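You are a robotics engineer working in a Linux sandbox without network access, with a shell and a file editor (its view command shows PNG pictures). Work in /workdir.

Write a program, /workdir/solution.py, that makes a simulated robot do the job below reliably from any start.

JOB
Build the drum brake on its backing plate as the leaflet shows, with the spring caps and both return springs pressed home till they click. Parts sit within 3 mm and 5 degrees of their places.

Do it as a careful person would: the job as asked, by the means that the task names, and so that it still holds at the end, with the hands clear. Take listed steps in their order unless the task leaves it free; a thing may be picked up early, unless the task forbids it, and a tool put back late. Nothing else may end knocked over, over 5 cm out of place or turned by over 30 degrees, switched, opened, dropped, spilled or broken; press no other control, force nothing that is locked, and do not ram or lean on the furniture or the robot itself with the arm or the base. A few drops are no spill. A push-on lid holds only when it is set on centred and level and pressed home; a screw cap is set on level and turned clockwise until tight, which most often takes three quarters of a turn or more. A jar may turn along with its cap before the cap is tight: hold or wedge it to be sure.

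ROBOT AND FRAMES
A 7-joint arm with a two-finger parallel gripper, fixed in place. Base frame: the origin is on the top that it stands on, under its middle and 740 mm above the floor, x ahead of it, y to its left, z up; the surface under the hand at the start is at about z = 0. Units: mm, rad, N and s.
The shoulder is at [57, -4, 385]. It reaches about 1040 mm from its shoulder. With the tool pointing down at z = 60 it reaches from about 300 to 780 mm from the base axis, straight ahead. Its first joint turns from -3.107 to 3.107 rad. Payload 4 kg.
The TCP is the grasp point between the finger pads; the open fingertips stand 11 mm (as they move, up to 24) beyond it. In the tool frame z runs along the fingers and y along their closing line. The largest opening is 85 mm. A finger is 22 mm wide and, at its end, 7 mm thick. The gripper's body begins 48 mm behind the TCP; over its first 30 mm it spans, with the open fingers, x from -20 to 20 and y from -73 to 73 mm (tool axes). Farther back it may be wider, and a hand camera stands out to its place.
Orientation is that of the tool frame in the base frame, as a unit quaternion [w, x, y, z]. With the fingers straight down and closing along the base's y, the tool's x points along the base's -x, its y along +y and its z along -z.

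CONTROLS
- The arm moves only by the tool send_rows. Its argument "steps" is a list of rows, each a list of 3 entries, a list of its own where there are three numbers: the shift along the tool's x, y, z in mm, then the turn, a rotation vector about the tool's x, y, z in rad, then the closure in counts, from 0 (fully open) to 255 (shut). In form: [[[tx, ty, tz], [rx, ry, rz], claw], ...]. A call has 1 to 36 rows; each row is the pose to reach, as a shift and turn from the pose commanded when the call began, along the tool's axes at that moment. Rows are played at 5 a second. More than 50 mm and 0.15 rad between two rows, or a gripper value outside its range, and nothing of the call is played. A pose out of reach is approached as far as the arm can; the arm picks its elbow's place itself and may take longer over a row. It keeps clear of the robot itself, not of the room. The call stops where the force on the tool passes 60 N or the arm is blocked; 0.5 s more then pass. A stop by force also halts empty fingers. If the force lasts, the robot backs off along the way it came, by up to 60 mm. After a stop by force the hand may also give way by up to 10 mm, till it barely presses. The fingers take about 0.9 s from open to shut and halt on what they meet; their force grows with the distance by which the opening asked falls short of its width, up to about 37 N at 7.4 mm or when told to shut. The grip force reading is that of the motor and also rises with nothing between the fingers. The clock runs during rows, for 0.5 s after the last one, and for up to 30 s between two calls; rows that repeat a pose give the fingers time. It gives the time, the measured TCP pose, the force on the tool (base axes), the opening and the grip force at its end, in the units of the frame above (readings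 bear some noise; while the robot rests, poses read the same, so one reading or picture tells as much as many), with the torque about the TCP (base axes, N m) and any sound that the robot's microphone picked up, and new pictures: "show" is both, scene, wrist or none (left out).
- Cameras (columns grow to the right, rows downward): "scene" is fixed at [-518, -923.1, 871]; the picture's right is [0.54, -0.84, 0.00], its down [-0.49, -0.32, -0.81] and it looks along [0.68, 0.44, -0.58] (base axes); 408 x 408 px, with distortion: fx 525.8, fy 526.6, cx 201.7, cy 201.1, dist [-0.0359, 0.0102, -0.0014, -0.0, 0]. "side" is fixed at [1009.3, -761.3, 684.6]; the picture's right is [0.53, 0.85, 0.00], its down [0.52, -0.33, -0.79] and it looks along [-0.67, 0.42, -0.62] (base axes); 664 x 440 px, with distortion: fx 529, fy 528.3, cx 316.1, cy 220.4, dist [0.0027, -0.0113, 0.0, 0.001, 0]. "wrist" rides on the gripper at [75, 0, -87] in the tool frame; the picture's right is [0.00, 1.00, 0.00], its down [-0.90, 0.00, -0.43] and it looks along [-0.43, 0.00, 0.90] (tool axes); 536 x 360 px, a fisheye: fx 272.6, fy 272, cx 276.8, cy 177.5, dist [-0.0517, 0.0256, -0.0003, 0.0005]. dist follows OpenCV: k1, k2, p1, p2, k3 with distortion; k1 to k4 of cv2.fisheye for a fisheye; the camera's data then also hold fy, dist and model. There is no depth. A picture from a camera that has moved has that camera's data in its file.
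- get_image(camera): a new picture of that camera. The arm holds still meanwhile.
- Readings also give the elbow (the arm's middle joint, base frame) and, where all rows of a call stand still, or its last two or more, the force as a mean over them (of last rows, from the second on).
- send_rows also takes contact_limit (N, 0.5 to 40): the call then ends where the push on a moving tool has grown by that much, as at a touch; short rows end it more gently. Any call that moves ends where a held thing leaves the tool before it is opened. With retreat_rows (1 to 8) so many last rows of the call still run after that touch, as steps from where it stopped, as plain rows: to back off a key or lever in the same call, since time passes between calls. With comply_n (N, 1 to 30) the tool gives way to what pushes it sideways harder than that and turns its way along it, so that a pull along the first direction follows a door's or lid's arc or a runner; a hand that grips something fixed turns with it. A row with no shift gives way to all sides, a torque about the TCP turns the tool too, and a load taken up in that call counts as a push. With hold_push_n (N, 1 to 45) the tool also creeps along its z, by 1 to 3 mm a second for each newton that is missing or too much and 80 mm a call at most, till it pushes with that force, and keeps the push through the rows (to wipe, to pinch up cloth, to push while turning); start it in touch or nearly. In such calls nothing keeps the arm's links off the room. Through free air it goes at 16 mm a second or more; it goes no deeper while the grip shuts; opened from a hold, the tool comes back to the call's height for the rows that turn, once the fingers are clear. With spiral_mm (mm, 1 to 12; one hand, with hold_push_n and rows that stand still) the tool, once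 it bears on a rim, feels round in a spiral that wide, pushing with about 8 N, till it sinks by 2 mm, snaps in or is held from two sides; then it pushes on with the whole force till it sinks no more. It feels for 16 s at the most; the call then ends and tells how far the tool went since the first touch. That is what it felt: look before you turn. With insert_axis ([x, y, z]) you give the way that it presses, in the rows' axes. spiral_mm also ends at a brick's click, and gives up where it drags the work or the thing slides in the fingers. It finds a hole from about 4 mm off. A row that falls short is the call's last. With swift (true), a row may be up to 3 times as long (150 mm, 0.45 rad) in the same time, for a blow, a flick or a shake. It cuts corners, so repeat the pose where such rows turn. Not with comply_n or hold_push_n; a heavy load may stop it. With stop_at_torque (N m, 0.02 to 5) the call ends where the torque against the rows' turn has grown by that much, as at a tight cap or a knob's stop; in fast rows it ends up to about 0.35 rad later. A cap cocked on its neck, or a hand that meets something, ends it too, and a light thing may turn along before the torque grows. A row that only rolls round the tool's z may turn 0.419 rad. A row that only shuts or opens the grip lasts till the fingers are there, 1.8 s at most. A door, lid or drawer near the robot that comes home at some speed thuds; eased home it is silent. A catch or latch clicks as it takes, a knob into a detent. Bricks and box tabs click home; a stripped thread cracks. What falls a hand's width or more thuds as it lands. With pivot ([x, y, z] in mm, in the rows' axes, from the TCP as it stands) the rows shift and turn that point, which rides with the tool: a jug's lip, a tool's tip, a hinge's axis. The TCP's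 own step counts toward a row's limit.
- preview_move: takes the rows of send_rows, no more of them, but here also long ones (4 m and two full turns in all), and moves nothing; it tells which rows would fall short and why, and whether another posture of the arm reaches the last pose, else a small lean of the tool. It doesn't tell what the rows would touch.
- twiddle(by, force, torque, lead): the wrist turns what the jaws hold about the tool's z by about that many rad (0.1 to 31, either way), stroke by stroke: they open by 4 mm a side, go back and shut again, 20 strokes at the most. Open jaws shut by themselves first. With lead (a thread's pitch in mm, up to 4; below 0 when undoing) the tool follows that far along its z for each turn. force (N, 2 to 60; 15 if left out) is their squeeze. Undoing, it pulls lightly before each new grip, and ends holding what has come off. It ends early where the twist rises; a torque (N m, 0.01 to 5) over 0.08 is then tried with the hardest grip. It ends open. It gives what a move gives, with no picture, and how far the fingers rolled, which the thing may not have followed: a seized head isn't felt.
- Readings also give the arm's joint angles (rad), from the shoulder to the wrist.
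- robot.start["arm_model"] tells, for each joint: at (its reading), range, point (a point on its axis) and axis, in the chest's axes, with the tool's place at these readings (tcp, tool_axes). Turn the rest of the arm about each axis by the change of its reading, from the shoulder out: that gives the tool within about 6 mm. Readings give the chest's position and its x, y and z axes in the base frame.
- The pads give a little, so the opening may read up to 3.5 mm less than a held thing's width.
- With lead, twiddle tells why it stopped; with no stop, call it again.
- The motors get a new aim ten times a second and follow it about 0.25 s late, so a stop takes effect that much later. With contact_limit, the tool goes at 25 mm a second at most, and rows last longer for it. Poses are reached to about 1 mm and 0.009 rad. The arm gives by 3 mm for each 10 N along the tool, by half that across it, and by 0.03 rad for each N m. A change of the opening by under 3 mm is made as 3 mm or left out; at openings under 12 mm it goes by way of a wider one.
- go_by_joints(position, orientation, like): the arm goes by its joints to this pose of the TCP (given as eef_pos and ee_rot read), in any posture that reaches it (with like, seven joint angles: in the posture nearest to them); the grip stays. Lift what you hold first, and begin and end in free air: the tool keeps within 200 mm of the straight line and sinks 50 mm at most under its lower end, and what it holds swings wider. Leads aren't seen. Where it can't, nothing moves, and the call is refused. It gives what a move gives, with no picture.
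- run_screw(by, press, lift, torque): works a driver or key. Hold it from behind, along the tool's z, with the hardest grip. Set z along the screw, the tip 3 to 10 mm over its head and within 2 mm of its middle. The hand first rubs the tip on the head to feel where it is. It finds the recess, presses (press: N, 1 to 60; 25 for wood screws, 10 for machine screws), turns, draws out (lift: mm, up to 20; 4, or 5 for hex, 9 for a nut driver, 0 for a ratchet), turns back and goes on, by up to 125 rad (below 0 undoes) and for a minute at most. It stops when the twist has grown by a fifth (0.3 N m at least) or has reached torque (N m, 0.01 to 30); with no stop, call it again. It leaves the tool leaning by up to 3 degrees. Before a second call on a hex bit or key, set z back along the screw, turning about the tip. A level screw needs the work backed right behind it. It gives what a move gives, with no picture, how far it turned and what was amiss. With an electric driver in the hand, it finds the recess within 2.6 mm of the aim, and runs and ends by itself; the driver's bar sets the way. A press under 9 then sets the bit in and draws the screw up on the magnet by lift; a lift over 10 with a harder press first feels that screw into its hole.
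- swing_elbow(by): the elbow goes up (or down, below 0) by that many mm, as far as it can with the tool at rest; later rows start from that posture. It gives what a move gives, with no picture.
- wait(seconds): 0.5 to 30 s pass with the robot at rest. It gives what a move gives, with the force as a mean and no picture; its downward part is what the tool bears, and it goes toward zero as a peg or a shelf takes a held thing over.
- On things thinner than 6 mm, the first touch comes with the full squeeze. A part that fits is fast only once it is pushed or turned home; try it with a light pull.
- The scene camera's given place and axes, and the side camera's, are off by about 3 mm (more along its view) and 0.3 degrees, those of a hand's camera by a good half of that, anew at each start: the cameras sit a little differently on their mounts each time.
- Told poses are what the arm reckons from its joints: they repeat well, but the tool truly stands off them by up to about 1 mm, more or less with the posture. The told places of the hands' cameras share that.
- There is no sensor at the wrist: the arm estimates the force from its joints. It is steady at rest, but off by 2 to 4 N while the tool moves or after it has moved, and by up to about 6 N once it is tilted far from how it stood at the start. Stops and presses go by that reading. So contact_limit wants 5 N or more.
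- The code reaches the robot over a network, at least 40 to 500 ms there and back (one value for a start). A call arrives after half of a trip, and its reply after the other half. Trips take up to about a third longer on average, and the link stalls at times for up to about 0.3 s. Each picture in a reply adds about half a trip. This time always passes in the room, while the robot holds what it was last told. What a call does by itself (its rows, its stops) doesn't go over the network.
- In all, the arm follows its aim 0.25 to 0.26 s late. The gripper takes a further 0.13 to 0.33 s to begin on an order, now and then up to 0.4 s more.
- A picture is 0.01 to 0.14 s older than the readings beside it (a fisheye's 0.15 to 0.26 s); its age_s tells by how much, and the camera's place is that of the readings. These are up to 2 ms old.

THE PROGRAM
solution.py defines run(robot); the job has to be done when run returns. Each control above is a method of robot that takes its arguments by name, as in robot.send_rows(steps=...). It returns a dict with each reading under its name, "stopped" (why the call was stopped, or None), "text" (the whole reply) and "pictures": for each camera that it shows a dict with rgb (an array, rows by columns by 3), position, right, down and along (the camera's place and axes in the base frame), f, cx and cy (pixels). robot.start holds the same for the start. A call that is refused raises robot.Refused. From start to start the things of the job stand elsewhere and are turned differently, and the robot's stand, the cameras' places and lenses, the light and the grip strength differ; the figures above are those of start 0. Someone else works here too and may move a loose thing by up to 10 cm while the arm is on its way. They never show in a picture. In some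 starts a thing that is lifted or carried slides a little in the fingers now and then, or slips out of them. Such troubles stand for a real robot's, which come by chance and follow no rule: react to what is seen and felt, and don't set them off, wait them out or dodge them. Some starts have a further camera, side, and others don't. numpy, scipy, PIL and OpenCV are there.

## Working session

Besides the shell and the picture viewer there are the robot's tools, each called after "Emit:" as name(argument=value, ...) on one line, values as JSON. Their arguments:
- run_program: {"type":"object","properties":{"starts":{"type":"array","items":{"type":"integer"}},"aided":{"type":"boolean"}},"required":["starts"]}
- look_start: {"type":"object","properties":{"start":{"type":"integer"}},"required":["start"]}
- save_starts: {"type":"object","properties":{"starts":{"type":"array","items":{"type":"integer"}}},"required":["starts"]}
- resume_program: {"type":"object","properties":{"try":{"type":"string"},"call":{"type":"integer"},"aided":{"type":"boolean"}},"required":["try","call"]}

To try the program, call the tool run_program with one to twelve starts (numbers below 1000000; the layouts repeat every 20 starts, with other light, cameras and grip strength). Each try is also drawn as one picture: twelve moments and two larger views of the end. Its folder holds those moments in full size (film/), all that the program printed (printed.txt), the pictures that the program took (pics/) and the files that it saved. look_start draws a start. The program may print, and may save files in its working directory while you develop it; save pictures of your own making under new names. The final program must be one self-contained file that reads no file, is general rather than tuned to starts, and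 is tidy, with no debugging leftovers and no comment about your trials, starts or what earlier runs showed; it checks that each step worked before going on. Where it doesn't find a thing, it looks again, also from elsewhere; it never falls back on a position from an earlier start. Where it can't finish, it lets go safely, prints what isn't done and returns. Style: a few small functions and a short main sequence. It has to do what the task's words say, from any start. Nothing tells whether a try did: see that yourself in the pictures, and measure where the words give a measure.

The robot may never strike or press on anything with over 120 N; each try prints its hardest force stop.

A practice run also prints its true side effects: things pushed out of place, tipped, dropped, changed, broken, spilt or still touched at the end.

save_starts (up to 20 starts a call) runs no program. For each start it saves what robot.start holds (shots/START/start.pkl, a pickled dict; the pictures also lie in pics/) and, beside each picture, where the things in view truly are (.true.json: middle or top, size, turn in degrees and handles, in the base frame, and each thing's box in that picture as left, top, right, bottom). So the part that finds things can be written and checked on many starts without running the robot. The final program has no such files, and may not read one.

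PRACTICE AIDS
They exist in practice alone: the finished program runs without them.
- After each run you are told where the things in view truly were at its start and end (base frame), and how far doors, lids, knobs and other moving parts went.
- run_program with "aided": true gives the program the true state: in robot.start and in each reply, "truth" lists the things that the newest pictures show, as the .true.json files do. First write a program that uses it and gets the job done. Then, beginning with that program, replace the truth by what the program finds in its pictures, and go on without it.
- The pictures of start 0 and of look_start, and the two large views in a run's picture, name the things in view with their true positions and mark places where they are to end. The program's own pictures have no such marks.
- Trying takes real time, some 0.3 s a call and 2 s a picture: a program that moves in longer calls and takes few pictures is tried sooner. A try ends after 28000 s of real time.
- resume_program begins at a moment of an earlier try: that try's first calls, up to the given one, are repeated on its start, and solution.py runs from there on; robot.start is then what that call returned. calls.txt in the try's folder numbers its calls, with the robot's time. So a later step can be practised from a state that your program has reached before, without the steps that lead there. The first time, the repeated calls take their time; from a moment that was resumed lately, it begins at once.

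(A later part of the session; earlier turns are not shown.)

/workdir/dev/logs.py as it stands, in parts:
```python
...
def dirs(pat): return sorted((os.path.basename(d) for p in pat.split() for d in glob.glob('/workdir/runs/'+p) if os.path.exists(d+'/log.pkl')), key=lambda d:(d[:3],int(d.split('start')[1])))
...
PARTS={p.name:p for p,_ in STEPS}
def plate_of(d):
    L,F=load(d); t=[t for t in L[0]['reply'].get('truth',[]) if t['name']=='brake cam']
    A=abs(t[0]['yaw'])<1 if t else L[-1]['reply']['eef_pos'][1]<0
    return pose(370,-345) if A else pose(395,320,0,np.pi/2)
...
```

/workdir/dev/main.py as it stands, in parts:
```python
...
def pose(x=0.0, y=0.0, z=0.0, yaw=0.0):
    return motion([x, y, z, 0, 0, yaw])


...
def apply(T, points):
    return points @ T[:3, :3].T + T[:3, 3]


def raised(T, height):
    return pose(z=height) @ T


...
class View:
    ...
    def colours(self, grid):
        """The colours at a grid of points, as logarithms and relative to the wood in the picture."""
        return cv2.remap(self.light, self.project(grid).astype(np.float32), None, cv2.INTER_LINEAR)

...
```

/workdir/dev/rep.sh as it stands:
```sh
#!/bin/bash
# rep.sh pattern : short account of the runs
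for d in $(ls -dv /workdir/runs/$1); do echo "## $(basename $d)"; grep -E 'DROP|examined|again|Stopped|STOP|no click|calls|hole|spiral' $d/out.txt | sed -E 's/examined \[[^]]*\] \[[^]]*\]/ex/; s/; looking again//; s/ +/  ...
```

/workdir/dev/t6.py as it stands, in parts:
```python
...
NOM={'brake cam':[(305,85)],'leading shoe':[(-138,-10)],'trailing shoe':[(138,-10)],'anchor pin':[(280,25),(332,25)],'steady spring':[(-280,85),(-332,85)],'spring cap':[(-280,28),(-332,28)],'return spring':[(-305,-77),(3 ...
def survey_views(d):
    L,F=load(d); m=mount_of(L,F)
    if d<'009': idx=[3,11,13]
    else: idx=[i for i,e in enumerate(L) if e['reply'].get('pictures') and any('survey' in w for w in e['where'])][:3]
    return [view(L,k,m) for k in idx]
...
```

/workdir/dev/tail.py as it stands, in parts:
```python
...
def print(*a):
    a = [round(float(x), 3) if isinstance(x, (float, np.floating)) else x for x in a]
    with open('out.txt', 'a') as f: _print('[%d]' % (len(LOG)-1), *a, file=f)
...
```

Emit:
run_program(starts=[35,36,37,38,39,40,41,42,43,44])

```text
start 35: the program ran to its end; ended at 637 s after 254 calls; force stops 0; side effects: none; picture: runs/015_start35/film.png
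truly, at the start (base frame, mm): brake cam middle [675.0, -260.0, 30.0], turned 0.0 degrees; leading brakeshoe middle [179.0, -352.0, 27.0], turned 0.0 degrees; anchor pin middle [650.0, -320.0, 26.0], turned 0.0 degrees; steady spring middle [90.0, -260.0, 20.0], turned 0.0 degrees; trailing brakeshoe middle [560.0, -353.0, 27.0], turned 0.0 degrees; anchor pin middle [702.0, -320.0, 26.0], turned 0.0 degrees; steady spring middle [38.0, -260.0, 20.0], turned 0.0 degrees; spring cap middle [90.0, -317.0, 17.0], turned 0.0 degrees; return spring middle [65.0, -422.0, 25.0], turned 90.0 degrees; spring cap middle [38.0, -317.0, 17.0], turned 0.0 degrees; return spring middle [675.0, -422.0, 25.0], turned 90.0 degrees; brake leaflet middle [484.0, -92.0, 133.0], turned -2.0 degrees
truly, at the end (base frame, mm): brake cam middle [370.0, -267.0, 53.0], turned 0.0 degrees; leading brakeshoe middle [318.0, -343.0, 51.0], turned 0.0 degrees; anchor pin middle [352.0, -421.0, 50.0], turned 0.0 degrees; steady spring middle [445.0, -344.0, 61.0], turned -10.0 degrees; trailing brakeshoe middle [423.0, -343.0, 51.0], turned 0.0 degrees; anchor pin middle [388.0, -421.0, 50.0], turned -1.0 degrees; steady spring middle [295.0, -345.0, 61.0], turned -5.0 degrees; spring cap middle [445.0, -345.0, 74.0], turned 2.0 degrees; return spring middle [370.0, -291.0, 54.0], turned 0.0 degrees; spring cap middle [295.0, -345.0, 74.0], turned -1.0 degrees; return spring middle [370.0, -399.0, 54.0], turned 0.0 degrees; backing plate middle [370.0, -345.0, 47.0], turned 0.0 degrees; brake board middle [370.0, -355.0, 12.0], turned 0.0 degrees; brake leaflet middle [484.0, -92.0, 133.0], turned -2.0 degrees

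start 36: the program ran to its end; ended at 818 s after 300 calls; force stops 0; side effects: none; picture: runs/015_start36/film.png
truly, at the start (base frame, mm): brake cam middle [310.0, 625.0, 30.0], turned 90.0 degrees; leading brakeshoe middle [402.0, 129.0, 27.0], turned 90.0 degrees; anchor pin middle [370.0, 600.0, 26.0], turned 90.0 degrees; steady spring middle [310.0, 40.0, 20.0], turned 90.0 degrees; trailing brakeshoe middle [403.0, 511.0, 27.0], turned 90.0 degrees; anchor pin middle [370.0, 652.0, 26.0], turned 90.0 degrees; steady spring middle [310.0, -12.0, 20.0], turned 90.0 degrees; spring cap middle [367.0, 40.0, 17.0], turned 90.0 degrees; return spring middle [472.0, 15.0, 25.0], turned 180.0 degrees; spring cap middle [367.0, -12.0, 17.0], turned 90.0 degrees; return spring middle [472.0, 625.0, 25.0], turned 180.0 degrees; brake leaflet middle [136.0, 357.0, 133.0], turned 90.0 degrees; backing plate middle [395.0, 320.0, 47.0], turned 90.0 degrees; brake board middle [405.0, 320.0, 12.0], turned 90.0 degrees
truly, at the end (base frame, mm): brake cam middle [317.0, 321.0, 53.0], turned 89.0 degrees; leading brakeshoe middle [392.0, 267.0, 51.0], turned 90.0 degrees; anchor pin middle [471.0, 302.0, 50.0], turned 90.0 degrees; steady spring middle [395.0, 395.0, 61.0], turned 89.0 degrees; trailing brakeshoe middle [393.0, 373.0, 51.0], turned 90.0 degrees; anchor pin middle [472.0, 338.0, 50.0], turned 90.0 degrees; steady spring middle [395.0, 245.0, 61.0], turned 89.0 degrees; spring cap middle [395.0, 395.0, 74.0], turned 89.0 degrees; return spring middle [341.0, 320.0, 54.0], turned 90.0 degrees; spring cap middle [395.0, 245.0, 74.0], turned 89.0 degrees; return spring middle [449.0, 320.0, 54.0], turned 90.0 degrees; backing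 plate middle [395.0, 320.0, 47.0], turned 90.0 degrees; brake board middle [405.0, 320.0, 12.0], turned 90.0 degrees; brake leaflet middle [136.0, 357.0, 133.0], turned 90.0 degrees

start 37: the program ran to its end; ended at 698 s after 251 calls; force stops 0; side effects: none; picture: runs/015_start37/film.png
truly, at the start (base frame, mm): brake cam middle [675.0, -260.0, 30.0], turned 0.0 degrees; leading brakeshoe middle [179.0, -352.0, 27.0], turned 0.0 degrees; anchor pin middle [650.0, -320.0, 26.0], turned 0.0 degrees; steady spring middle [90.0, -260.0, 20.0], turned 0.0 degrees; trailing brakeshoe middle [560.0, -353.0, 27.0], turned 0.0 degrees; anchor pin middle [702.0, -320.0, 26.0], turned 0.0 degrees; steady spring middle [38.0, -260.0, 20.0], turned 0.0 degrees; spring cap middle [90.0, -317.0, 17.0], turned 0.0 degrees; return spring middle [65.0, -422.0, 25.0], turned 90.0 degrees; spring cap middle [38.0, -317.0, 17.0], turned 0.0 degrees; return spring middle [675.0, -422.0, 25.0], turned 90.0 degrees; brake leaflet middle [461.0, -53.0, 133.0], turned -12.0 degrees; backing plate middle [370.0, -345.0, 47.0], turned 0.0 degrees; brake board middle [370.0, -355.0, 12.0], turned 0.0 degrees
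truly, at the end (base frame, mm): brake cam middle [370.0, -267.0, 53.0], turned 0.0 degrees; leading brakeshoe middle [318.0, -343.0, 51.0], turned 0.0 degrees; anchor pin middle [352.0, -422.0, 50.0], turned 0.0 degrees; steady spring middle [444.0, -345.0, 61.0], turned 1.0 degrees; trailing brakeshoe middle [423.0, -343.0, 51.0], turned 0.0 degrees; anchor pin middle [388.0, -421.0, 50.0], turned 0.0 degrees; steady spring middle [295.0, -345.0, 61.0], turned 1.0 degrees; spring cap middle [445.0, -346.0, 74.0], turned 0.0 degrees; return spring middle [370.0, -292.0, 54.0], turned 0.0 degrees; spring cap middle [295.0, -346.0, 74.0], turned 0.0 degrees; return spring middle [370.0, -400.0, 54.0], turned 0.0 degrees; backing plate middle [370.0, -346.0, 47.0], turned 0.0 degrees; brake board middle [370.0, -355.0, 12.0], turned 0.0 degrees; brake leaflet middle [461.0, -53.0, 133.0], turned -12.0 degrees

start 38: the program ran to its end; ended at 961 s after 364 calls; force stops 0; side effects: none; picture: runs/015_start38/film.png
truly, at the start (base frame, mm): brake cam middle [310.0, 625.0, 30.0], turned 90.0 degrees; leading brakeshoe middle [402.0, 129.0, 27.0], turned 90.0 degrees; anchor pin middle [370.0, 600.0, 26.0], turned 90.0 degrees; steady spring middle [310.0, 40.0, 20.0], turned 90.0 degrees; trailing brakeshoe middle [402.0, 511.0, 27.0], turned 90.0 degrees; anchor pin middle [370.0, 652.0, 26.0], turned 90.0 degrees; steady spring middle [310.0, -12.0, 20.0], turned 90.0 degrees; spring cap middle [367.0, 40.0, 17.0], turned 90.0 degrees; return spring middle [472.0, 15.0, 25.0], turned 180.0 degrees; spring cap middle [367.0, -12.0, 17.0], turned 90.0 degrees; return spring middle [472.0, 625.0, 25.0], turned 180.0 degrees; backing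 plate middle [395.0, 320.0, 47.0], turned 90.0 degrees; brake board middle [405.0, 320.0, 12.0], turned 90.0 degrees; brake leaflet middle [112.0, 380.0, 133.0], turned 92.0 degrees
truly, at the end (base frame, mm): brake cam middle [317.0, 320.0, 53.0], turned 89.0 degrees; leading brakeshoe middle [392.0, 267.0, 51.0], turned 90.0 degrees; anchor pin middle [471.0, 302.0, 50.0], turned 90.0 degrees; steady spring middle [395.0, 395.0, 61.0], turned 90.0 degrees; trailing brakeshoe middle [393.0, 373.0, 51.0], turned 90.0 degrees; anchor pin middle [471.0, 338.0, 50.0], turned 90.0 degrees; steady spring middle [394.0, 246.0, 61.0], turned 90.0 degrees; spring cap middle [395.0, 395.0, 74.0], turned 102.0 degrees; return spring middle [341.0, 320.0, 54.0], turned 90.0 degrees; spring cap middle [395.0, 245.0, 74.0], turned 99.0 degrees; return spring middle [449.0, 320.0, 54.0], turned 90.0 degrees; backing plate middle [395.0, 320.0, 47.0], turned 90.0 degrees; brake board middle [405.0, 320.0, 12.0], turned 90.0 degrees; brake leaflet middle [112.0, 380.0, 133.0], turned 92.0 degrees

start 39: the program ran to its end; ended at 413 s after 95 calls; force stops 0; side effects: none; picture: runs/015_start39/film.png
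truly, at the start (base frame, mm): brake cam middle [675.0, -260.0, 30.0], turned 0.0 degrees; leading brakeshoe middle [179.0, -352.0, 27.0], turned 0.0 degrees; anchor pin middle [650.0, -320.0, 26.0], turned 0.0 degrees; steady spring middle [90.0, -260.0, 20.0], turned 0.0 degrees; trailing brakeshoe middle [561.0, -352.0, 27.0], turned 0.0 degrees; anchor pin middle [702.0, -320.0, 26.0], turned 0.0 degrees; steady spring middle [38.0, -260.0, 20.0], turned 0.0 degrees; spring cap middle [90.0, -317.0, 17.0], turned 0.0 degrees; return spring middle [65.0, -422.0, 25.0], turned 90.0 degrees; spring cap middle [38.0, -317.0, 17.0], turned 0.0 degrees; return spring middle [675.0, -422.0, 25.0], turned 90.0 degrees; backing plate middle [370.0, -345.0, 47.0], turned 0.0 degrees; brake board middle [370.0, -355.0, 12.0], turned 0.0 degrees; brake leaflet middle [448.0, -55.0, 133.0], turned 7.0 degrees
truly, at the end (base frame, mm): brake cam middle [370.0, -267.0, 53.0], turned 0.0 degrees; leading brakeshoe middle [178.0, -353.0, 27.0], turned -1.0 degrees; anchor pin middle [650.0, -320.0, 26.0], turned 0.0 degrees; steady spring middle [90.0, -260.0, 20.0], turned 0.0 degrees; trailing brakeshoe middle [561.0, -352.0, 27.0], turned 0.0 degrees; anchor pin middle [702.0, -320.0, 26.0], turned 0.0 degrees; steady spring middle [38.0, -260.0, 20.0], turned 0.0 degrees; spring cap middle [90.0, -317.0, 17.0], turned 0.0 degrees; return spring middle [65.0, -422.0, 25.0], turned 90.0 degrees; spring cap middle [38.0, -317.0, 17.0], turned 0.0 degrees; return spring middle [675.0, -422.0, 25.0], turned 90.0 degrees; backing plate middle [370.0, -345.0, 47.0], turned 0.0 degrees; brake board middle [370.0, -355.0, 12.0], turned 0.0 degrees

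start 40: the program ran to its end; ended at 639 s after 253 calls; force stops 0; side effects: none; picture: runs/015_start40/film.png
truly, at the start (base frame, mm): brake cam middle [675.0, -260.0, 30.0], turned 0.0 degrees; leading brakeshoe middle [179.0, -352.0, 27.0], turned 0.0 degrees; anchor pin middle [650.0, -320.0, 26.0], turned 0.0 degrees; steady spring middle [90.0, -260.0, 20.0], turned 0.0 degrees; trailing brakeshoe middle [560.0, -353.0, 27.0], turned 0.0 degrees; anchor pin middle [702.0, -320.0, 26.0], turned 0.0 degrees; steady spring middle [38.0, -260.0, 20.0], turned 0.0 degrees; spring cap middle [90.0, -317.0, 17.0], turned 0.0 degrees; return spring middle [65.0, -422.0, 25.0], turned 90.0 degrees; spring cap middle [38.0, -317.0, 17.0], turned 0.0 degrees; return spring middle [675.0, -422.0, 25.0], turned 90.0 degrees; backing plate middle [370.0, -345.0, 47.0], turned 0.0 degrees; brake board middle [370.0, -355.0, 12.0], turned 0.0 degrees; brake leaflet middle [473.0, -56.0, 133.0], turned 0.0 degrees
truly, at the end (base frame, mm): brake cam middle [370.0, -268.0, 53.0], turned -1.0 degrees; leading brakeshoe middle [318.0, -343.0, 51.0], turned 0.0 degrees; anchor pin middle [352.0, -422.0, 50.0], turned 10.0 degrees; steady spring middle [445.0, -346.0, 61.0], turned 0.0 degrees; trailing brakeshoe middle [423.0, -344.0, 51.0], turned 0.0 degrees; anchor pin middle [388.0, -422.0, 50.0], turned 0.0 degrees; steady spring middle [295.0, -345.0, 61.0], turned 15.0 degrees; spring cap middle [445.0, -345.0, 74.0], turned 9.0 degrees; return spring middle [370.0, -291.0, 54.0], turned 0.0 degrees; spring cap middle [295.0, -345.0, 74.0], turned -2.0 degrees; return spring middle [370.0, -399.0, 54.0], turned 0.0 degrees; backing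 plate middle [370.0, -345.0, 47.0], turned 0.0 degrees; brake board middle [370.0, -355.0, 12.0], turned 0.0 degrees; brake leaflet middle [473.0, -56.0, 133.0], turned 0.0 degrees

start 41: the program ran to its end; ended at 762 s after 287 calls; force stops 0; side effects: none; picture: runs/015_start41/film.png
truly, at the start (base frame, mm): brake cam middle [310.0, 625.0, 30.0], turned 90.0 degrees; leading brakeshoe middle [402.0, 129.0, 27.0], turned 90.0 degrees; anchor pin middle [370.0, 600.0, 26.0], turned 90.0 degrees; steady spring middle [310.0, 40.0, 20.0], turned 90.0 degrees; trailing brakeshoe middle [403.0, 511.0, 27.0], turned 90.0 degrees; anchor pin middle [370.0, 652.0, 26.0], turned 90.0 degrees; steady spring middle [310.0, -12.0, 20.0], turned 90.0 degrees; spring cap middle [367.0, 40.0, 17.0], turned 90.0 degrees; return spring middle [472.0, 15.0, 25.0], turned 180.0 degrees; spring cap middle [367.0, -12.0, 17.0], turned 90.0 degrees; return spring middle [472.0, 625.0, 25.0], turned 180.0 degrees; backing plate middle [395.0, 320.0, 47.0], turned 90.0 degrees; brake board middle [405.0, 320.0, 12.0], turned 90.0 degrees
truly, at the end (base frame, mm): brake cam middle [317.0, 321.0, 53.0], turned 89.0 degrees; leading brakeshoe middle [393.0, 268.0, 51.0], turned 90.0 degrees; anchor pin middle [471.0, 303.0, 50.0], turned 89.0 degrees; steady spring middle [395.0, 395.0, 61.0], turned 89.0 degrees; trailing brakeshoe middle [393.0, 373.0, 51.0], turned 90.0 degrees; anchor pin middle [471.0, 339.0, 50.0], turned 90.0 degrees; steady spring middle [395.0, 245.0, 61.0], turned 87.0 degrees; spring cap middle [395.0, 395.0, 74.0], turned 89.0 degrees; return spring middle [341.0, 320.0, 54.0], turned 90.0 degrees; spring cap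 middle [395.0, 245.0, 74.0], turned 89.0 degrees; return spring middle [449.0, 320.0, 54.0], turned 90.0 degrees; backing plate middle [395.0, 320.0, 47.0], turned 90.0 degrees; brake board middle [405.0, 320.0, 12.0], turned 90.0 degrees; brake leaflet middle [136.0, 371.0, 133.0], turned 91.0 degrees

start 42: the simulator could not run this start; take another

start 43: the program ran to its end; ended at 348 s after 69 calls; force stops 0; side effects: none; picture: runs/015_start43/film.png
truly, at the start (base frame, mm): brake cam middle [310.0, 625.0, 30.0], turned 90.0 degrees; leading brakeshoe middle [402.0, 129.0, 27.0], turned 90.0 degrees; anchor pin middle [370.0, 600.0, 26.0], turned 90.0 degrees; steady spring middle [310.0, 40.0, 20.0], turned 90.0 degrees; trailing brakeshoe middle [402.0, 511.0, 27.0], turned 90.0 degrees; anchor pin middle [370.0, 652.0, 26.0], turned 90.0 degrees; steady spring middle [310.0, -12.0, 20.0], turned 90.0 degrees; spring cap middle [367.0, 40.0, 17.0], turned 90.0 degrees; return spring middle [472.0, 15.0, 25.0], turned 180.0 degrees; spring cap middle [367.0, -12.0, 17.0], turned 90.0 degrees; return spring middle [472.0, 625.0, 25.0], turned 180.0 degrees; brake leaflet middle [122.0, 356.0, 133.0], turned 87.0 degrees
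truly, at the end (base frame, mm): brake cam middle [317.0, 320.0, 53.0], turned 91.0 degrees; leading brakeshoe middle [402.0, 129.0, 27.0], turned 90.0 degrees; anchor pin middle [370.0, 600.0, 26.0], turned 90.0 degrees; steady spring middle [310.0, 40.0, 20.0], turned 90.0 degrees; trailing brakeshoe middle [402.0, 511.0, 27.0], turned 90.0 degrees; anchor pin middle [370.0, 652.0, 26.0], turned 90.0 degrees; steady spring middle [310.0, -12.0, 20.0], turned 90.0 degrees; spring cap middle [367.0, 40.0, 17.0], turned 90.0 degrees; return spring middle [472.0, 15.0, 25.0], turned 180.0 degrees; spring cap middle [367.0, -12.0, 17.0], turned 90.0 degrees; return spring middle [472.0, 625.0, 25.0], turned 180.0 degrees; backing plate middle [395.0, 320.0, 47.0], turned 90.0 degrees; brake board middle [405.0, 320.0, 12.0], turned 90.0 degrees

start 44: the program ran to its end; ended at 680 s after 278 calls; force stops 0; side effects: none; picture: runs/015_start44/film.png
truly, at the start (base frame, mm): brake cam middle [675.0, -260.0, 30.0], turned 0.0 degrees; leading brakeshoe middle [179.0, -352.0, 27.0], turned 0.0 degrees; anchor pin middle [650.0, -320.0, 26.0], turned 0.0 degrees; steady spring middle [90.0, -260.0, 20.0], turned 0.0 degrees; trailing brakeshoe middle [560.0, -353.0, 27.0], turned 0.0 degrees; anchor pin middle [702.0, -320.0, 26.0], turned 0.0 degrees; steady spring middle [38.0, -260.0, 20.0], turned 0.0 degrees; spring cap middle [90.0, -317.0, 17.0], turned 0.0 degrees; return spring middle [65.0, -422.0, 25.0], turned 90.0 degrees; spring cap middle [38.0, -317.0, 17.0], turned 0.0 degrees; return spring middle [675.0, -422.0, 25.0], turned 90.0 degrees; brake leaflet middle [489.0, -57.0, 133.0], turned 5.0 degrees; blue shorts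 middle [874.0, -155.0, 33.0], its own corners (two of the hem, then the upper outer ends) [[926.0, -164.0, 1.0], [921.0, -46.0, 1.0], [813.0, -32.0, 3.0], [786.0, -181.0, 3.0]], the middle of its top edge [858.0, -77.0, 1.0], 18% lying open; backing plate middle [370.0, -345.0, 47.0], turned 0.0 degrees
truly, at the end (base frame, mm): brake cam middle [370.0, -268.0, 53.0], turned 1.0 degrees; leading brakeshoe middle [318.0, -343.0, 51.0], turned 0.0 degrees; anchor pin middle [352.0, -421.0, 50.0], turned 0.0 degrees; steady spring middle [446.0, -345.0, 61.0], turned -2.0 degrees; trailing brakeshoe middle [423.0, -343.0, 51.0], turned 0.0 degrees; anchor pin middle [388.0, -422.0, 50.0], turned 1.0 degrees; steady spring middle [296.0, -346.0, 61.0], turned -2.0 degrees; spring cap middle [445.0, -345.0, 74.0], turned -1.0 degrees; return spring middle [370.0, -291.0, 54.0], turned 0.0 degrees; spring cap middle [295.0, -345.0, 74.0], turned 0.0 degrees; return spring middle [370.0, -399.0, 54.0], turned 0.0 degrees; backing plate middle [370.0, -345.0, 47.0], turned 0.0 degrees; brake board middle [370.0, -355.0, 12.0], turned 0.0 degrees; brake leaflet middle [489.0, -57.0, 133.0], turned 5.0 degrees
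```

```bash
cd /workdir; for s in 39 43; do echo "### $s"; cut -c1-220 runs/015_start$s/out.txt; done; dev/rep.sh '015_start3[5678]'; dev/rep.sh '015_start4[014]'; cd dev; python ev.py '015*'
```

```text
### 39
[3] plate [ 372.25 -347.37    0.  ] -0.005 0.828
[9] mount [ 0.71  1.17  2.58 -2.37 -2.58 -1.5 ] [ 370.16 -345.04   -0.  ] -0.002 0.892
[9] == brake cam
[15]   found [([677.0, -260.0], 0.83, 0.84), ([-101.0, -242.0], 0.05, 0.62), ([696.0, -323.0], 0.38, 0.61), ([645.0, -323.0], 0.53, 0.59), ([547.0, -426.0], 0.25, 0.44), ([527.0, -288.0], 0.33, 0.42)]
[17]   seen [ 675.3  -259.59   12.  ] -0.014 0.873 1.4
[18]   seen [ 675.25 -259.92   12.  ] -0.008 0.946 0.326
[19]   at [ 675.06 -259.8    12.  ] 0.873 -0.198
[20]   gap 12.0
[23]    STOP ['move:467', 'carry:673', 'place:721', 'fit_part:806', 'install:819'] stopped in row 6: the held thing left the tool; the commanded pose is now the measured one
[23] brake cam: it slipped out of the fingers; looking again
[29]   sighted [([625.0, -258.0, 18.0], 0.76), ([625.0, -235.0, -18.0], 0.54), ([652.0, -243.0, -6.0], 0.24), ([-79.0, -252.0, 42.0], 0.23), ([700.0, -323.0, 18.0], 0.16)]
[35]   examined [ 624.8  -257.94   18.  ] [ 623.8  -260.44   22.  ] 0.828 0.0 [ 623.26 -260.26   11.77] -0.017 0.893
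[37]   seen [ 623.08 -260.38   12.  ] -0.019 0.946 0.218
[38]   at [ 622.93 -259.98   12.  ] 0.915 0.201
[39]   gap 12.0
[43]   plate [-0.4   0.03  0.    0.   -0.   -0.  ] 0.807
[45]   touch [-0.05  0.34  0.5 ] -0.6
[48]   placed [ 0.19  0.79  0.    0.   -0.   -0.02] 0.577
[48] == leading shoe
[55]   found [([233.0, -356.0], 0.8, 0.32)]
[57]   seen [ 232.1  -355.54   12.  ] -0.006 0.926 0.441
[58]   at [ 232.2 -355.2   12. ] 0.872 -0.018
[59]   gap 39.2
[61]    STOP ['move:467', 'rise:483', 'pick:664', 'fit_part:805', 'install:819'] stopped in row 4: the held thing left the tool; the commanded pose is now the measured one
[61] leading shoe: it slipped out of the fingers; looking again
[68]   sighted [([230.0, -355.0, 16.0], 0.1), ([-157.0, -420.0, 40.0], 0.07), ([-157.0, -204.0, 40.0], 0.07), ([1.0, -222.0, 52.0], 0.07), ([-116.0, -431.0, 52.0], 0.06)]
[74]   sighted [([230.0, -355.0, 16.0], 0.1), ([-1.0, -221.0, 52.0], 0.08), ([-158.0, -420.0, 40.0], 0.08), ([-157.0, -204.0, 40.0], 0.07), ([-16.0, -198.0, 40.0], 0.07)]
[80]   sighted [([110.0, -497.0, -8.0], 0.41), ([131.0, -490.0, 16.0], 0.4), ([434.0, -481.0, 52.0], 0.36), ([413.0, -489.0, 28.0], 0.36), ([153.0, -484.0, 40.0], 0.35)]
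[84]   examined [ 109.93 -497.14   -8.5 ] [ 148.5  -506.32   15.5 ] 0.179 0.0 [ 110.06 -491.22    8.23] 0.986 0.152
[88]   examined [ 130.94 -489.67   15.5 ] [ 133.76 -515.87   51.5 ] 0.173 0.0 [ 127.24 -499.77   -1.69] 1.111 0.142
[92]   examined [ 433.95 -481.14   51.5 ] [ 458.91 -514.45   51.5 ] 0.153 0.0 [ 441.16 -489.87   55.98] 2.122 0.15
[92] Stopped: the leading shoe was not found. Not fitted: leading shoe, trailing shoe, anchor pin, anchor pin, steady spring, steady spring, spring cap, spring cap, return spring, return spring
[95] calls 96 real 753.291 cpu 184.754
### 43
[3] plate [396.81 319.84  -0.  ] 1.572 0.823
[9] mount [-0.33  0.48  0.2  -2.01 -3.07 -1.25] [394.82 319.79  -0.  ] 1.572 0.903
[9] == brake cam
[15]   found [([309.0, 625.0], 0.79, 0.84), ([372.0, 648.0], 0.45, 0.62), ([373.0, 594.0], 0.44, 0.6), ([294.0, -150.0], 0.08, 0.57), ([253.0, 462.0], 0.22, 0.55), ([264.0, 439.0], 0.24, 0.45)]
[17]   seen [309.63 625.06  12.  ] 1.568 0.891 0.722
[18]   at [309.71 624.7   12.  ] 0.941 0.301
[19]   gap 12.0
[23]   plate [-0.05 -0.23  0.    0.   -0.   -0.  ] 0.83
[25]   touch [-0.24  0.26  3.2 ] -0.7
[26]    STOP ['move:467', 'lower:697', 'place:726', 'fit_part:806', 'install:819'] stopped in row 4: it sank and bears again, or is held from two sides; the commanded pose is now the measured o
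[26]   spiral [-0.04 -0.94  3.3 ] 0
[29]   placed [-0.09 -0.01  0.   -0.    0.    0.  ] 0.642
[29] == leading shoe
[36]   found []
[42]   sighted [([475.0, -210.0, 39.0], 0.07), ([477.0, -183.0, 51.0], 0.06), ([247.0, 496.0, 39.0], 0.06), ([500.0, -201.0, 15.0], 0.06), ([252.0, -207.0, 39.0], 0.06)]
[48]   sighted [([473.0, -209.0, 39.0], 0.07), ([255.0, -206.0, 39.0], 0.06), ([483.0, -173.0, 51.0], 0.06), ([503.0, -210.0, 3.0], 0.06), ([371.0, -125.0, 39.0], 0.05)]
[54]   sighted [([552.0, 58.0, -8.0], 0.39), ([534.0, 384.0, 52.0], 0.38), ([540.0, 90.0, 28.0], 0.37), ([540.0, 360.0, 28.0], 0.37), ([543.0, -156.0, -9.0], 0.35)]
[58]   examined [552.16  58.49  -8.5 ] [581.45  89.83  51.5 ] 0.167 0.0 [565.63  62.18  -7.13] -2.869 0.185
[62]   examined [533.73 383.97  51.5 ] [565.61 353.89  51.5 ] 0.164 0.0 [539.21 385.88  53.38] -2.634 0.149
[66]   examined [540.11  89.98  27.5 ] [565.71 126.57  47.5 ] 0.183 0.0 [576.93 125.57  41.24] -3.06 0.126
[66] Stopped: the leading shoe was not found. Not fitted: leading shoe, trailing shoe, anchor pin, anchor pin, steady spring, steady spring, spring cap, spring cap, return spring, return spring
[69] calls 70 real 671.68 cpu 166.785
## 015_start35
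[254] calls 255 real 1301.018 cpu 36.643
## 015_start36
[42] STOP ['move:467', 'rise:483', 'pick:664', 'fit_part:805', 'install:819'] stopped in row 4: the held thing left the tool; the 
[42] leading shoe: it slipped out of the fingers
[52] ex 0.423 0.0 [412.25 193.97 11.9 ] 1.439 0.863
[209] hole 0.0
[209] ex 0.431 0.0 [395.38 244.69 69.43] 1.62 0.835
[227] hole 0.0
[227] ex 0.474 0.0 [367.04 39.79 11.83] 1.454 0.868
[300] calls 301 real 1607.246 cpu 107.154
## 015_start37
[105] STOP ['move:467', 'lower:697', 'place:726', 'fit_part:806', 'install:819'] stopped in row 4: it sank and bears again, or is 
[105] spiral [-1.39 0.6 -0.9 ] 0
[251] calls 252 real 1385.7 cpu 36.604
## 015_start38
[62] STOP ['move:467', 'carry:673', 'place:721', 'fit_part:806', 'install:819'] stopped in row 5: the held thing left the tool; th
[62] trailing shoe: it slipped out of the fingers
[72] ex 0.799 0.0 [402.44 424.54 12.51] 1.574 0.954
[181] STOP ['move:467', 'carry:673', 'place:721', 'fit_part:806', 'install:819'] stopped in row 12: the held thing left the tool; 
[181] spring cap: it slipped out of the fingers
[193] hole 0.867
[193] ex 0.928 180.0 [379.92 103.41 13.59] 1.285 0.895
[212] hole 0.733
[212] ex 0.96 180.0 [ 413.62 -116.79 1.56] 1.734 0.972
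[230] ex 0.579 90.0 [ 407.73 -116.72 5.14] -1.312 0.769
[248] hole 0.0
[248] ex 0.941 0.0 [ 412.6 -116.74 -0.98] 1.443 0.873
[278] STOP ['move:467', 'carry:673', 'place:721', 'fit_part:806', 'install:819'] stopped in row 4: the held thing left the tool; t
[278] spring cap: it slipped out of the fingers
[290] hole 0.0
[290] ex 0.905 0.0 [368.59 66.03 12.18] 1.184 0.816
[364] calls 365 real 1740.264 cpu 112.247
## 015_start40
[253] calls 254 real 1301.869 cpu 35.962
## 015_start41
[37] leading shoe: it is no longer where it lay
[48] ex 0.458 0.0 [362.26 211.35 12.47] 1.521 0.852
[215] hole 0.0
[215] ex 0.48 0.0 [366.65 39.71 10.97] 1.601 0.908
[287] calls 288 real 1439.505 cpu 101.535
## 015_start44
[204] hole 0.0
[204] ex 0.491 0.0 [ 89.06 -317.19 12.33] -0.199 0.921
[278] calls 279 real 1284.588 cpu 46.903
015_start35

015_start36

015_start37

015_start38

015_start39

015_start40

015_start41

015_start43

015_start44
```

```bash
cd /workdir/dev; cat sh.py logs.py; cat t3.py; python sh.py 015_start43 32 34 36; cp ../pics/a0.png ../pics/a1.png; python sh.py 015_start39 51 53 66; grep -E 'found|==' ../runs/015_start36/out.txt | cut -c1-260
```

```text
from logs import *
# usage: sh.py dir i j ... : whole pictures; prints calls
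d=sys.argv[1]; L,F=load(d); ims=[]
for a in sys.argv[2:]:
    i=int(a); e=L[i]; r=e['reply']
    print(i,e['where'][:3],np.array(r['eef_pos']),np.array(r['contact_force']),r['finger_gap'],r.get('stopped'),np.array(r['joint angles']))
    if r.get('pictures'):
        im=pic(r)['rgb'].copy(); cv2.putText(im,str(i),(5,20),0,.6,(255,255,0),2); ims.append(im)
geo.save('/workdir/pics/a0.png',geo.tile(ims,3))
import sys, glob, pickle, os; sys.path.insert(0,'/workdir/dev')
import numpy as np, cv2
import main as M
from main import *
import geo
np.set_printoptions(precision=2, suppress=True, linewidth=170)
def tool_of(r):
    w,x,y,z=r['ee_rot']; T=pose(*r['eef_pos']); T[:3,:3]=Rotation.from_quat([x,y,z,w]).as_matrix(); return T
def load(d): return pickle.load(open(f'/workdir/runs/{d}/log.pkl','rb'))
def dirs(pat): return sorted((os.path.basename(d) for p in pat.split() for d in glob.glob('/workdir/runs/'+p) if os.path.exists(d+'/log.pkl')), key=lambda d:(d[:3],int(d.split('start')[1])))
def pic(r, cam='wrist'):
    p=dict(r['pictures'][cam]); p['rgb']=cv2.imdecode(np.frombuffer(p['rgb'],np.uint8),1); return p
def mount_of(L,F):
    i,cam=F[-1]['views'][0]; return twist_between(View(pic(L[i]['reply'])).told,cam)
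def view(L,i,m=np.zeros(6)):
    r=L[i]['reply']; v=View(pic(r),m,tool_of(r),r['finger_gap']); v.index=i; return v
def draw(v,shape,T,size=300,half=None,paint=False,gain=1,text=''):
    pts=apply(T,v.contour(shape if isinstance(shape,list) else [shape],T)[:,:3]); u=v.project(pts); seen=v.sees(pts); u0=np.round((u.min(0)+u.max(0))/2)
    h=half or int(max((u.max(0)-u.min(0)).max()/2+12,30)); s=size/(2*h+1)
    src=np.clip(v.paint+110,0,255).astype(np.uint8)[...,None].repeat(3,2) if paint else np.clip(v.picture['rgb']*float(gain),0,255).astype(np.uint8)
    im=cv2.resize(cv2.getRectSubPix(src,(2*h+1,2*h+1),tuple(map(float,u0))),(size,size),interpolation=cv2.INTER_CUBIC)
    for q,k in zip((u-u0+h+.5)*s-.5,seen):
        if k: cv2.circle(im,(int(q[0]*16),int(q[1]*16)),14,(255,0,255),-1,cv2.LINE_AA,4)
    cv2.putText(im,text,(2,12),0,.4,(255,255,0),1)
    return im
TN={"leading shoe": "leading brakeshoe", "trailing shoe": "trailing brakeshoe"}
def truth_pose(part,t):
    T=pose(*t['centre'][:2],t['foot_top_z'][0],np.radians(t['yaw']))
    return T @ pose(-np.sign(part.grip[0,3]) * 52.6, -2.5) if part.turns == 1 else T
PARTS={p.name:p for p,_ in STEPS}
def plate_of(d):
    L,F=load(d); t=[t for t in L[0]['reply'].get('truth',[]) if t['name']=='brake cam']
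    A=abs(t[0]['yaw'])<1 if t else L[-1]['reply']['eef_pos'][1]<0
    return pose(370,-345) if A else pose(395,320,0,np.pi/2)
PLATE=np.vstack([HUB,BUSH,PLATE_HALF,mirrored(PLATE_HALF)]); FLAT=LEVEL
def shots(L,name): return [i for i,e in enumerate(L) if 'wrist' in (e['reply'].get('pictures') or {}) and any(name in w for w in e['where'])]

import re
def drops(pat):
    for d in dirs(pat):
        L,F=load(d); m=mount_of(L,F); P=plate_of(d)
        for line in open(f'/workdir/runs/{d}/out.txt'):
            g=re.match(r'\[(\d+)\] DROP (\w+ \w+) \S+ \[(.*?)\] (\S+) (\S+)',line)
            if not g: continue
            i=int(g[1]); c=apply(P,np.array(g[3].split(),float))
            ks=[k for k in shots(L,'drop') if i<k<i+8 and L[k]['call']=='send_rows' and 'look' in L[k]['where'][1]][:2]
            if len(ks)==2:
                t=min((t for t in L[ks[1]]['reply']['truth'] if t['name']==TN.get(g[2],g[2])),key=lambda t:np.linalg.norm(t['centre']-c))
                if np.linalg.norm(t['centre']-c)<10: yield f'{d[9:]}:{ks[0]}',PARTS[g[2]],[view(L,k,m) for k in ks],t
from t6 import *
import time
for d in dirs(sys.argv[1]):
    vs=survey_views(d); P=plate_of(d); out=d[9:].ljust(2); t=time.time()
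    for n,p in PARTS.items():
        c=search(vs,raised(P,BOARD+p.rest),BENCH,p.face,p.colour,p.turns,count=5); good=[];bad=[]
        for T,q in c:
            S,f=p.fit(vs,T,LEVEL); e=min(np.linalg.norm(apply(np.linalg.inv(P),S[:3,3])[:2]-x) for x in NOM[n])
            (good if e<3 and (p.turns!=1 or abs(wrap(yaw_of(S)-yaw_of(P)))<.03) else bad).append((q,f))
        b=max(bad,key=lambda x:x[0]*x[1]); g=min(good,key=lambda x:x[0]*x[1]) if len(good)>=len(NOM[n]) else (0,0)
        out+='|%2d*%2d %2d*%2d'%tuple(min(99,100*x) for x in g+b)
    print(out,round(time.time()-t,1))
32 ['move:467', 'look:489', 'survey:573'] [405.1  -0.6 234.9] [-1.3  0.3 -1.4] 84.9 None [-0.2   0.35 -0.25  2.09  0.13  0.72 -0.13]
34 ['move:467', 'look:489', 'survey:573'] [404.9 299.8 234.9] [ 0.2 -0.1 -1. ] 84.9 None [ 0.61  0.55 -0.15  1.73  0.11  0.87 -0.81]
36 ['move:467', 'look:489', 'survey:573'] [404.5 570.2 234.9] [ 0.  -0.5  0.4] 84.9 None [ 1.15  1.03  0.39  0.76 -0.33  1.4  -0.89]
51 ['move:467', 'look:489', 'survey:573'] [  49.9 -354.3  235.1] [ 1.1 -1.1 -0.6] 85.2 None [-1.61  0.35 -0.01  2.06  0.    0.73  0.03]
53 ['move:467', 'look:489', 'survey:573'] [ 350.6 -355.   235.3] [-0.8  0.4 -0.5] 85.2 None [-0.96  0.55 -0.1   1.72  0.07  0.88 -0.74]
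66 ['move:467', 'look:489', 'survey:573'] [ 350.  -355.   234.9] [-1.5  0.4 -1.7] 84.8 None [-0.94  0.55 -0.08  1.72  0.05  0.88 -0.73]
[9] == brake cam
[15]   found [([311.0, 626.0], 0.67, 0.84), ([374.0, 645.0], 0.41, 0.61), ([374.0, 594.0], 0.42, 0.61), ([261.0, 429.0], 0.33, 0.57), ([260.0, 463.0], 0.29, 0.5), ([259.0, 257.0], 0.17, 0.43)]
[29] == leading shoe
[36]   found [([405.0, 182.0], 0.77, 0.33)]
[65] == trailing shoe
[72]   found [([405.0, 458.0], 0.81, 0.75), ([396.0, 475.0], 0.14, 0.4), ([391.0, 457.0], 0.2, 0.36)]
[85] == anchor pin
[92]   found [([371.0, 653.0], 0.49, 0.9), ([370.0, 600.0], 0.69, 0.87), ([255.0, 431.0], 0.19, 0.5), ([246.0, 269.0], 0.36, 0.48), ([251.0, 454.0], 0.27, 0.48)]
[105] == anchor pin
[112]   found [([371.0, 652.0], 0.6, 0.91), ([253.0, 438.0], 0.24, 0.5), ([248.0, 265.0], 0.22, 0.49), ([251.0, 453.0], 0.29, 0.45), ([246.0, 241.0], 0.22, 0.41)]
[125] == steady spring
[132]   found [([308.0, -11.0], 0.61, 0.85), ([309.0, 41.0], 0.63, 0.83)]
[146] == steady spring
[153]   found [([309.0, 41.0], 0.65, 0.87), ([252.0, -180.0], 0.36, 0.3)]
[167] == spring cap
[174]   found [([367.0, -11.0], 0.73, 0.83)]
[191] == spring cap
[197]   found []
[242] == return spring
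[248]   found [([471.0, 15.0], 0.79, 0.81), ([472.0, 625.0], 0.78, 0.8), ([486.0, 625.0], 0.54, 0.55), ([494.0, 15.0], 0.48, 0.53), ([451.0, 15.0], 0.49, 0.52), ([451.0, 624.0], 0.45, 0.48)]
[269] == return spring
[276]   found [([472.0, 625.0], 0.8, 0.81), ([488.0, 625.0], 0.51, 0.54), ([452.0, 625.0], 0.45, 0.51)]
```

View /workdir/pics/a1.png

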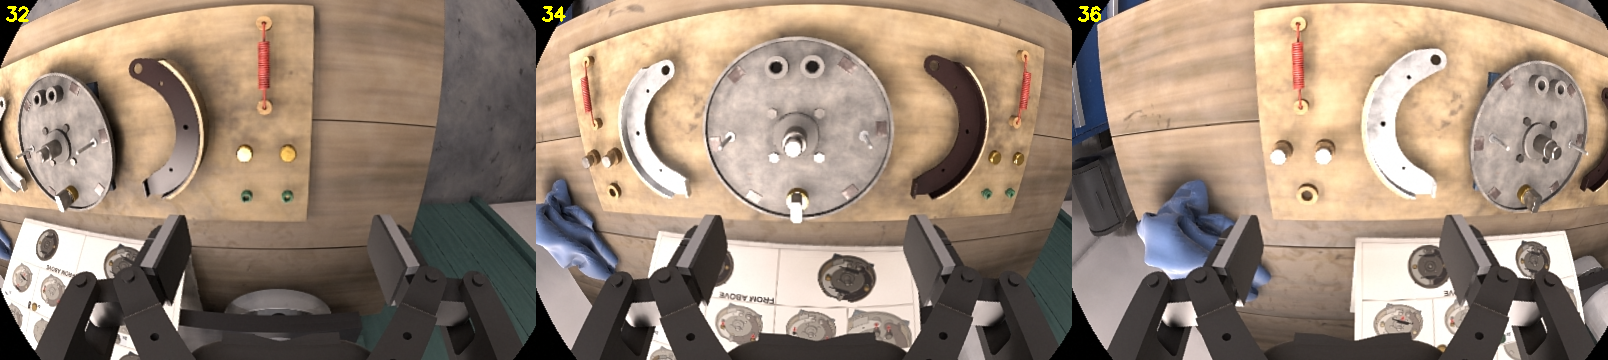

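View /workdir/pics/a0.png

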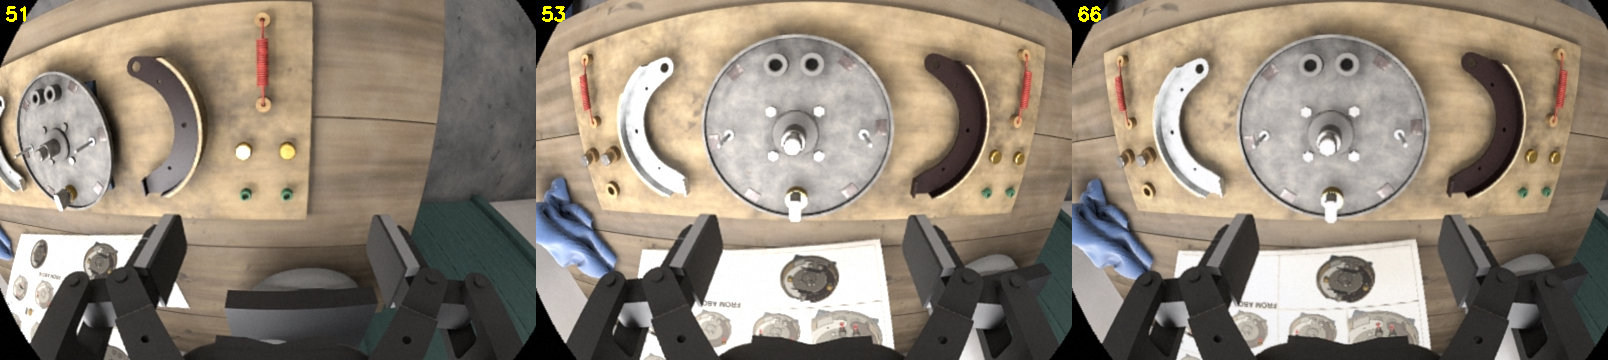

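```bash
cd /workdir/dev; cat t6.py | head -30; ls ../runs | sed 's/_start/ /' | awk '{a[$1]=a[$1]" "$2} END{for(k in a) print k, a[k]}' | sort; du -sh ../runs; df -h /workdir | tail -1
```

```text
from logs import *
import sys
NOM={'brake cam':[(305,85)],'leading shoe':[(-138,-10)],'trailing shoe':[(138,-10)],'anchor pin':[(280,25),(332,25)],'steady spring':[(-280,85),(-332,85)],'spring cap':[(-280,28),(-332,28)],'return spring':[(-305,-77),(305,-77)]}
def survey_views(d):
    L,F=load(d); m=mount_of(L,F)
    if d<'009': idx=[3,11,13]
    else: idx=[i for i,e in enumerate(L) if e['reply'].get('pictures') and any('survey' in w for w in e['where'])][:3]
    return [view(L,k,m) for k in idx]
def stats(v,T,face):
    xs=np.arange(-120,120,1.); g=apply(T,np.stack(np.broadcast_arrays(xs,xs[:,None],face[0,2]),-1))
    ins=np.zeros(g.shape[:2],np.uint8); cv2.fillPoly(ins,[np.round(face[:,:2]+120).astype(np.int32)],1)
    ar=cv2.dilate(ins,np.ones((3,3)),iterations=9)-cv2.dilate(ins,np.ones((3,3)),iterations=2)
    rgb=cv2.remap(v.picture['rgb'],v.project(g).astype(np.float32),None,cv2.INTER_LINEAR)
    return np.median(np.log(rgb[ins>0]+6.),0),np.median(np.log(rgb[ar>0]+6.),0)
if __name__=='__main__':
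  for d in dirs('007* 008* 009*'):
    vs=survey_views(d); P=plate_of(d); out=d[:3]+d[9:].ljust(2)
    for n in ('brake cam','leading shoe','trailing shoe','anchor pin'):
        p=PARTS[n]; T=raised(P,p.rest)@pose(*NOM[n][0]); v=min(vs,key=lambda v:np.linalg.norm(v.camera[:3,3]-T[:3,3]))
        xs,ys=np.arange(*BOARD[0],3),np.arange(*BOARD[1],3); grid=apply(P,np.stack(np.broadcast_arrays(xs,ys[:,None],28),-1)); seen=v.sees(grid)
        light=np.log(cv2.remap(v.picture['rgb'],v.project(grid).astype(np.float32),None,cv2.INTER_LINEAR)+6.); w=light[...,0]-light[...,2]; lo,hi=np.percentile(w[seen],[85,97]); wood=np.median(light[seen&(w>=lo)&(w<=hi)],0)
        a,b=stats(v,T,p.face); a-=wood; b-=wood
        out+=' | br %3d/%3d bg %3d/%3d g %4d/%3d'%tuple(100*x for x in (a[2]-a[0],b[2]-b[0],a[2]-a[1],b[2]-b[1],a[1],b[1]))
    print(out)
002  0
003  9
004  9
005  9
006  9
007  0 1
008  10 11 12 2 3 4 5 6 7 8
009  13 14 9
010  15 16 17 18 19 20 21 22 23 24 25 34
011  10 15 2 8
012  26 27
013  26 27
014  28 29 30 31 32 33
015  35 36 37 38 39 40 41 43 44
2.8G	../runs
/dev/vda        252G  4.5G   77G   6% /
```

```bash
cd /workdir/dev; cat > t10.py <<'E'
from t6 import *
def patch(v,T,face):
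    xs=np.arange(-120,120,1.); g=apply(T,np.stack(np.broadcast_arrays(xs,xs[:,None],face[0,2]),-1))
    ins=np.zeros(g.shape[:2],np.uint8); cv2.fillPoly(ins,[np.round(face[:,:2]+120).astype(np.int32)],1)
    ar=cv2.dilate(ins,np.ones((3,3)),iterations=9)-cv2.dilate(ins,np.ones((3,3)),iterations=2)
    c=v.colours(g); return c[cv2.erode(ins,np.ones((3,3)))>0],c[ar>0]
if __name__=='__main__':
  n=sys.argv[2]; p=PARTS[n]; seen=set()
  for d in dirs(sys.argv[1])[::-1]:
    if d[9:] in seen: continue
    seen.add(d[9:])
    vs=survey_views(d); P=plate_of(d); out=d[:3]+'/'+d[9:].ljust(2)
    T=raised(P,BOARD+p.rest)@pose(*NOM[n][0])
    for v in sorted(vs,key=lambda v:np.linalg.norm(v.camera[:3,3]-T[:3,3]))[:2]:
        a,b=patch(v,T,p.face); f=lambda c:np.c_[c[:,0]-c[:,1],c[:,2]-c[:,1],c[:,1]]
        q=np.percentile(f(a),[15,50,85],axis=0); m=np.median(f(b),0)
        out+=' | rg %3d %3d %3d bg %3d %3d %3d g %4d %4d %4d ar %3d %3d %3d'%(*(100*q.T.ravel()),*(100*m))
    print(out)
E
python t10.py '007* 008* 009* 010* 012* 014* 015*' 'leading shoe'
```

```text
Traceback (most recent call last):
  File "/workdir/dev/t10.py", line 12, in <module>
    vs=survey_views(d); P=plate_of(d); out=d[:3]+'/'+d[9:].ljust(2)
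                          ~~~~~~~~^^^
  File "/workdir/dev/logs.py", line 33, in plate_of
    A=abs(t[0]['yaw'])<1 if t else L[-1]['reply']['eef_pos'][1]<0
                                   ~~~~~~~~~~~~~~^^^^^^^^^^^
KeyError: 'eef_pos'
```

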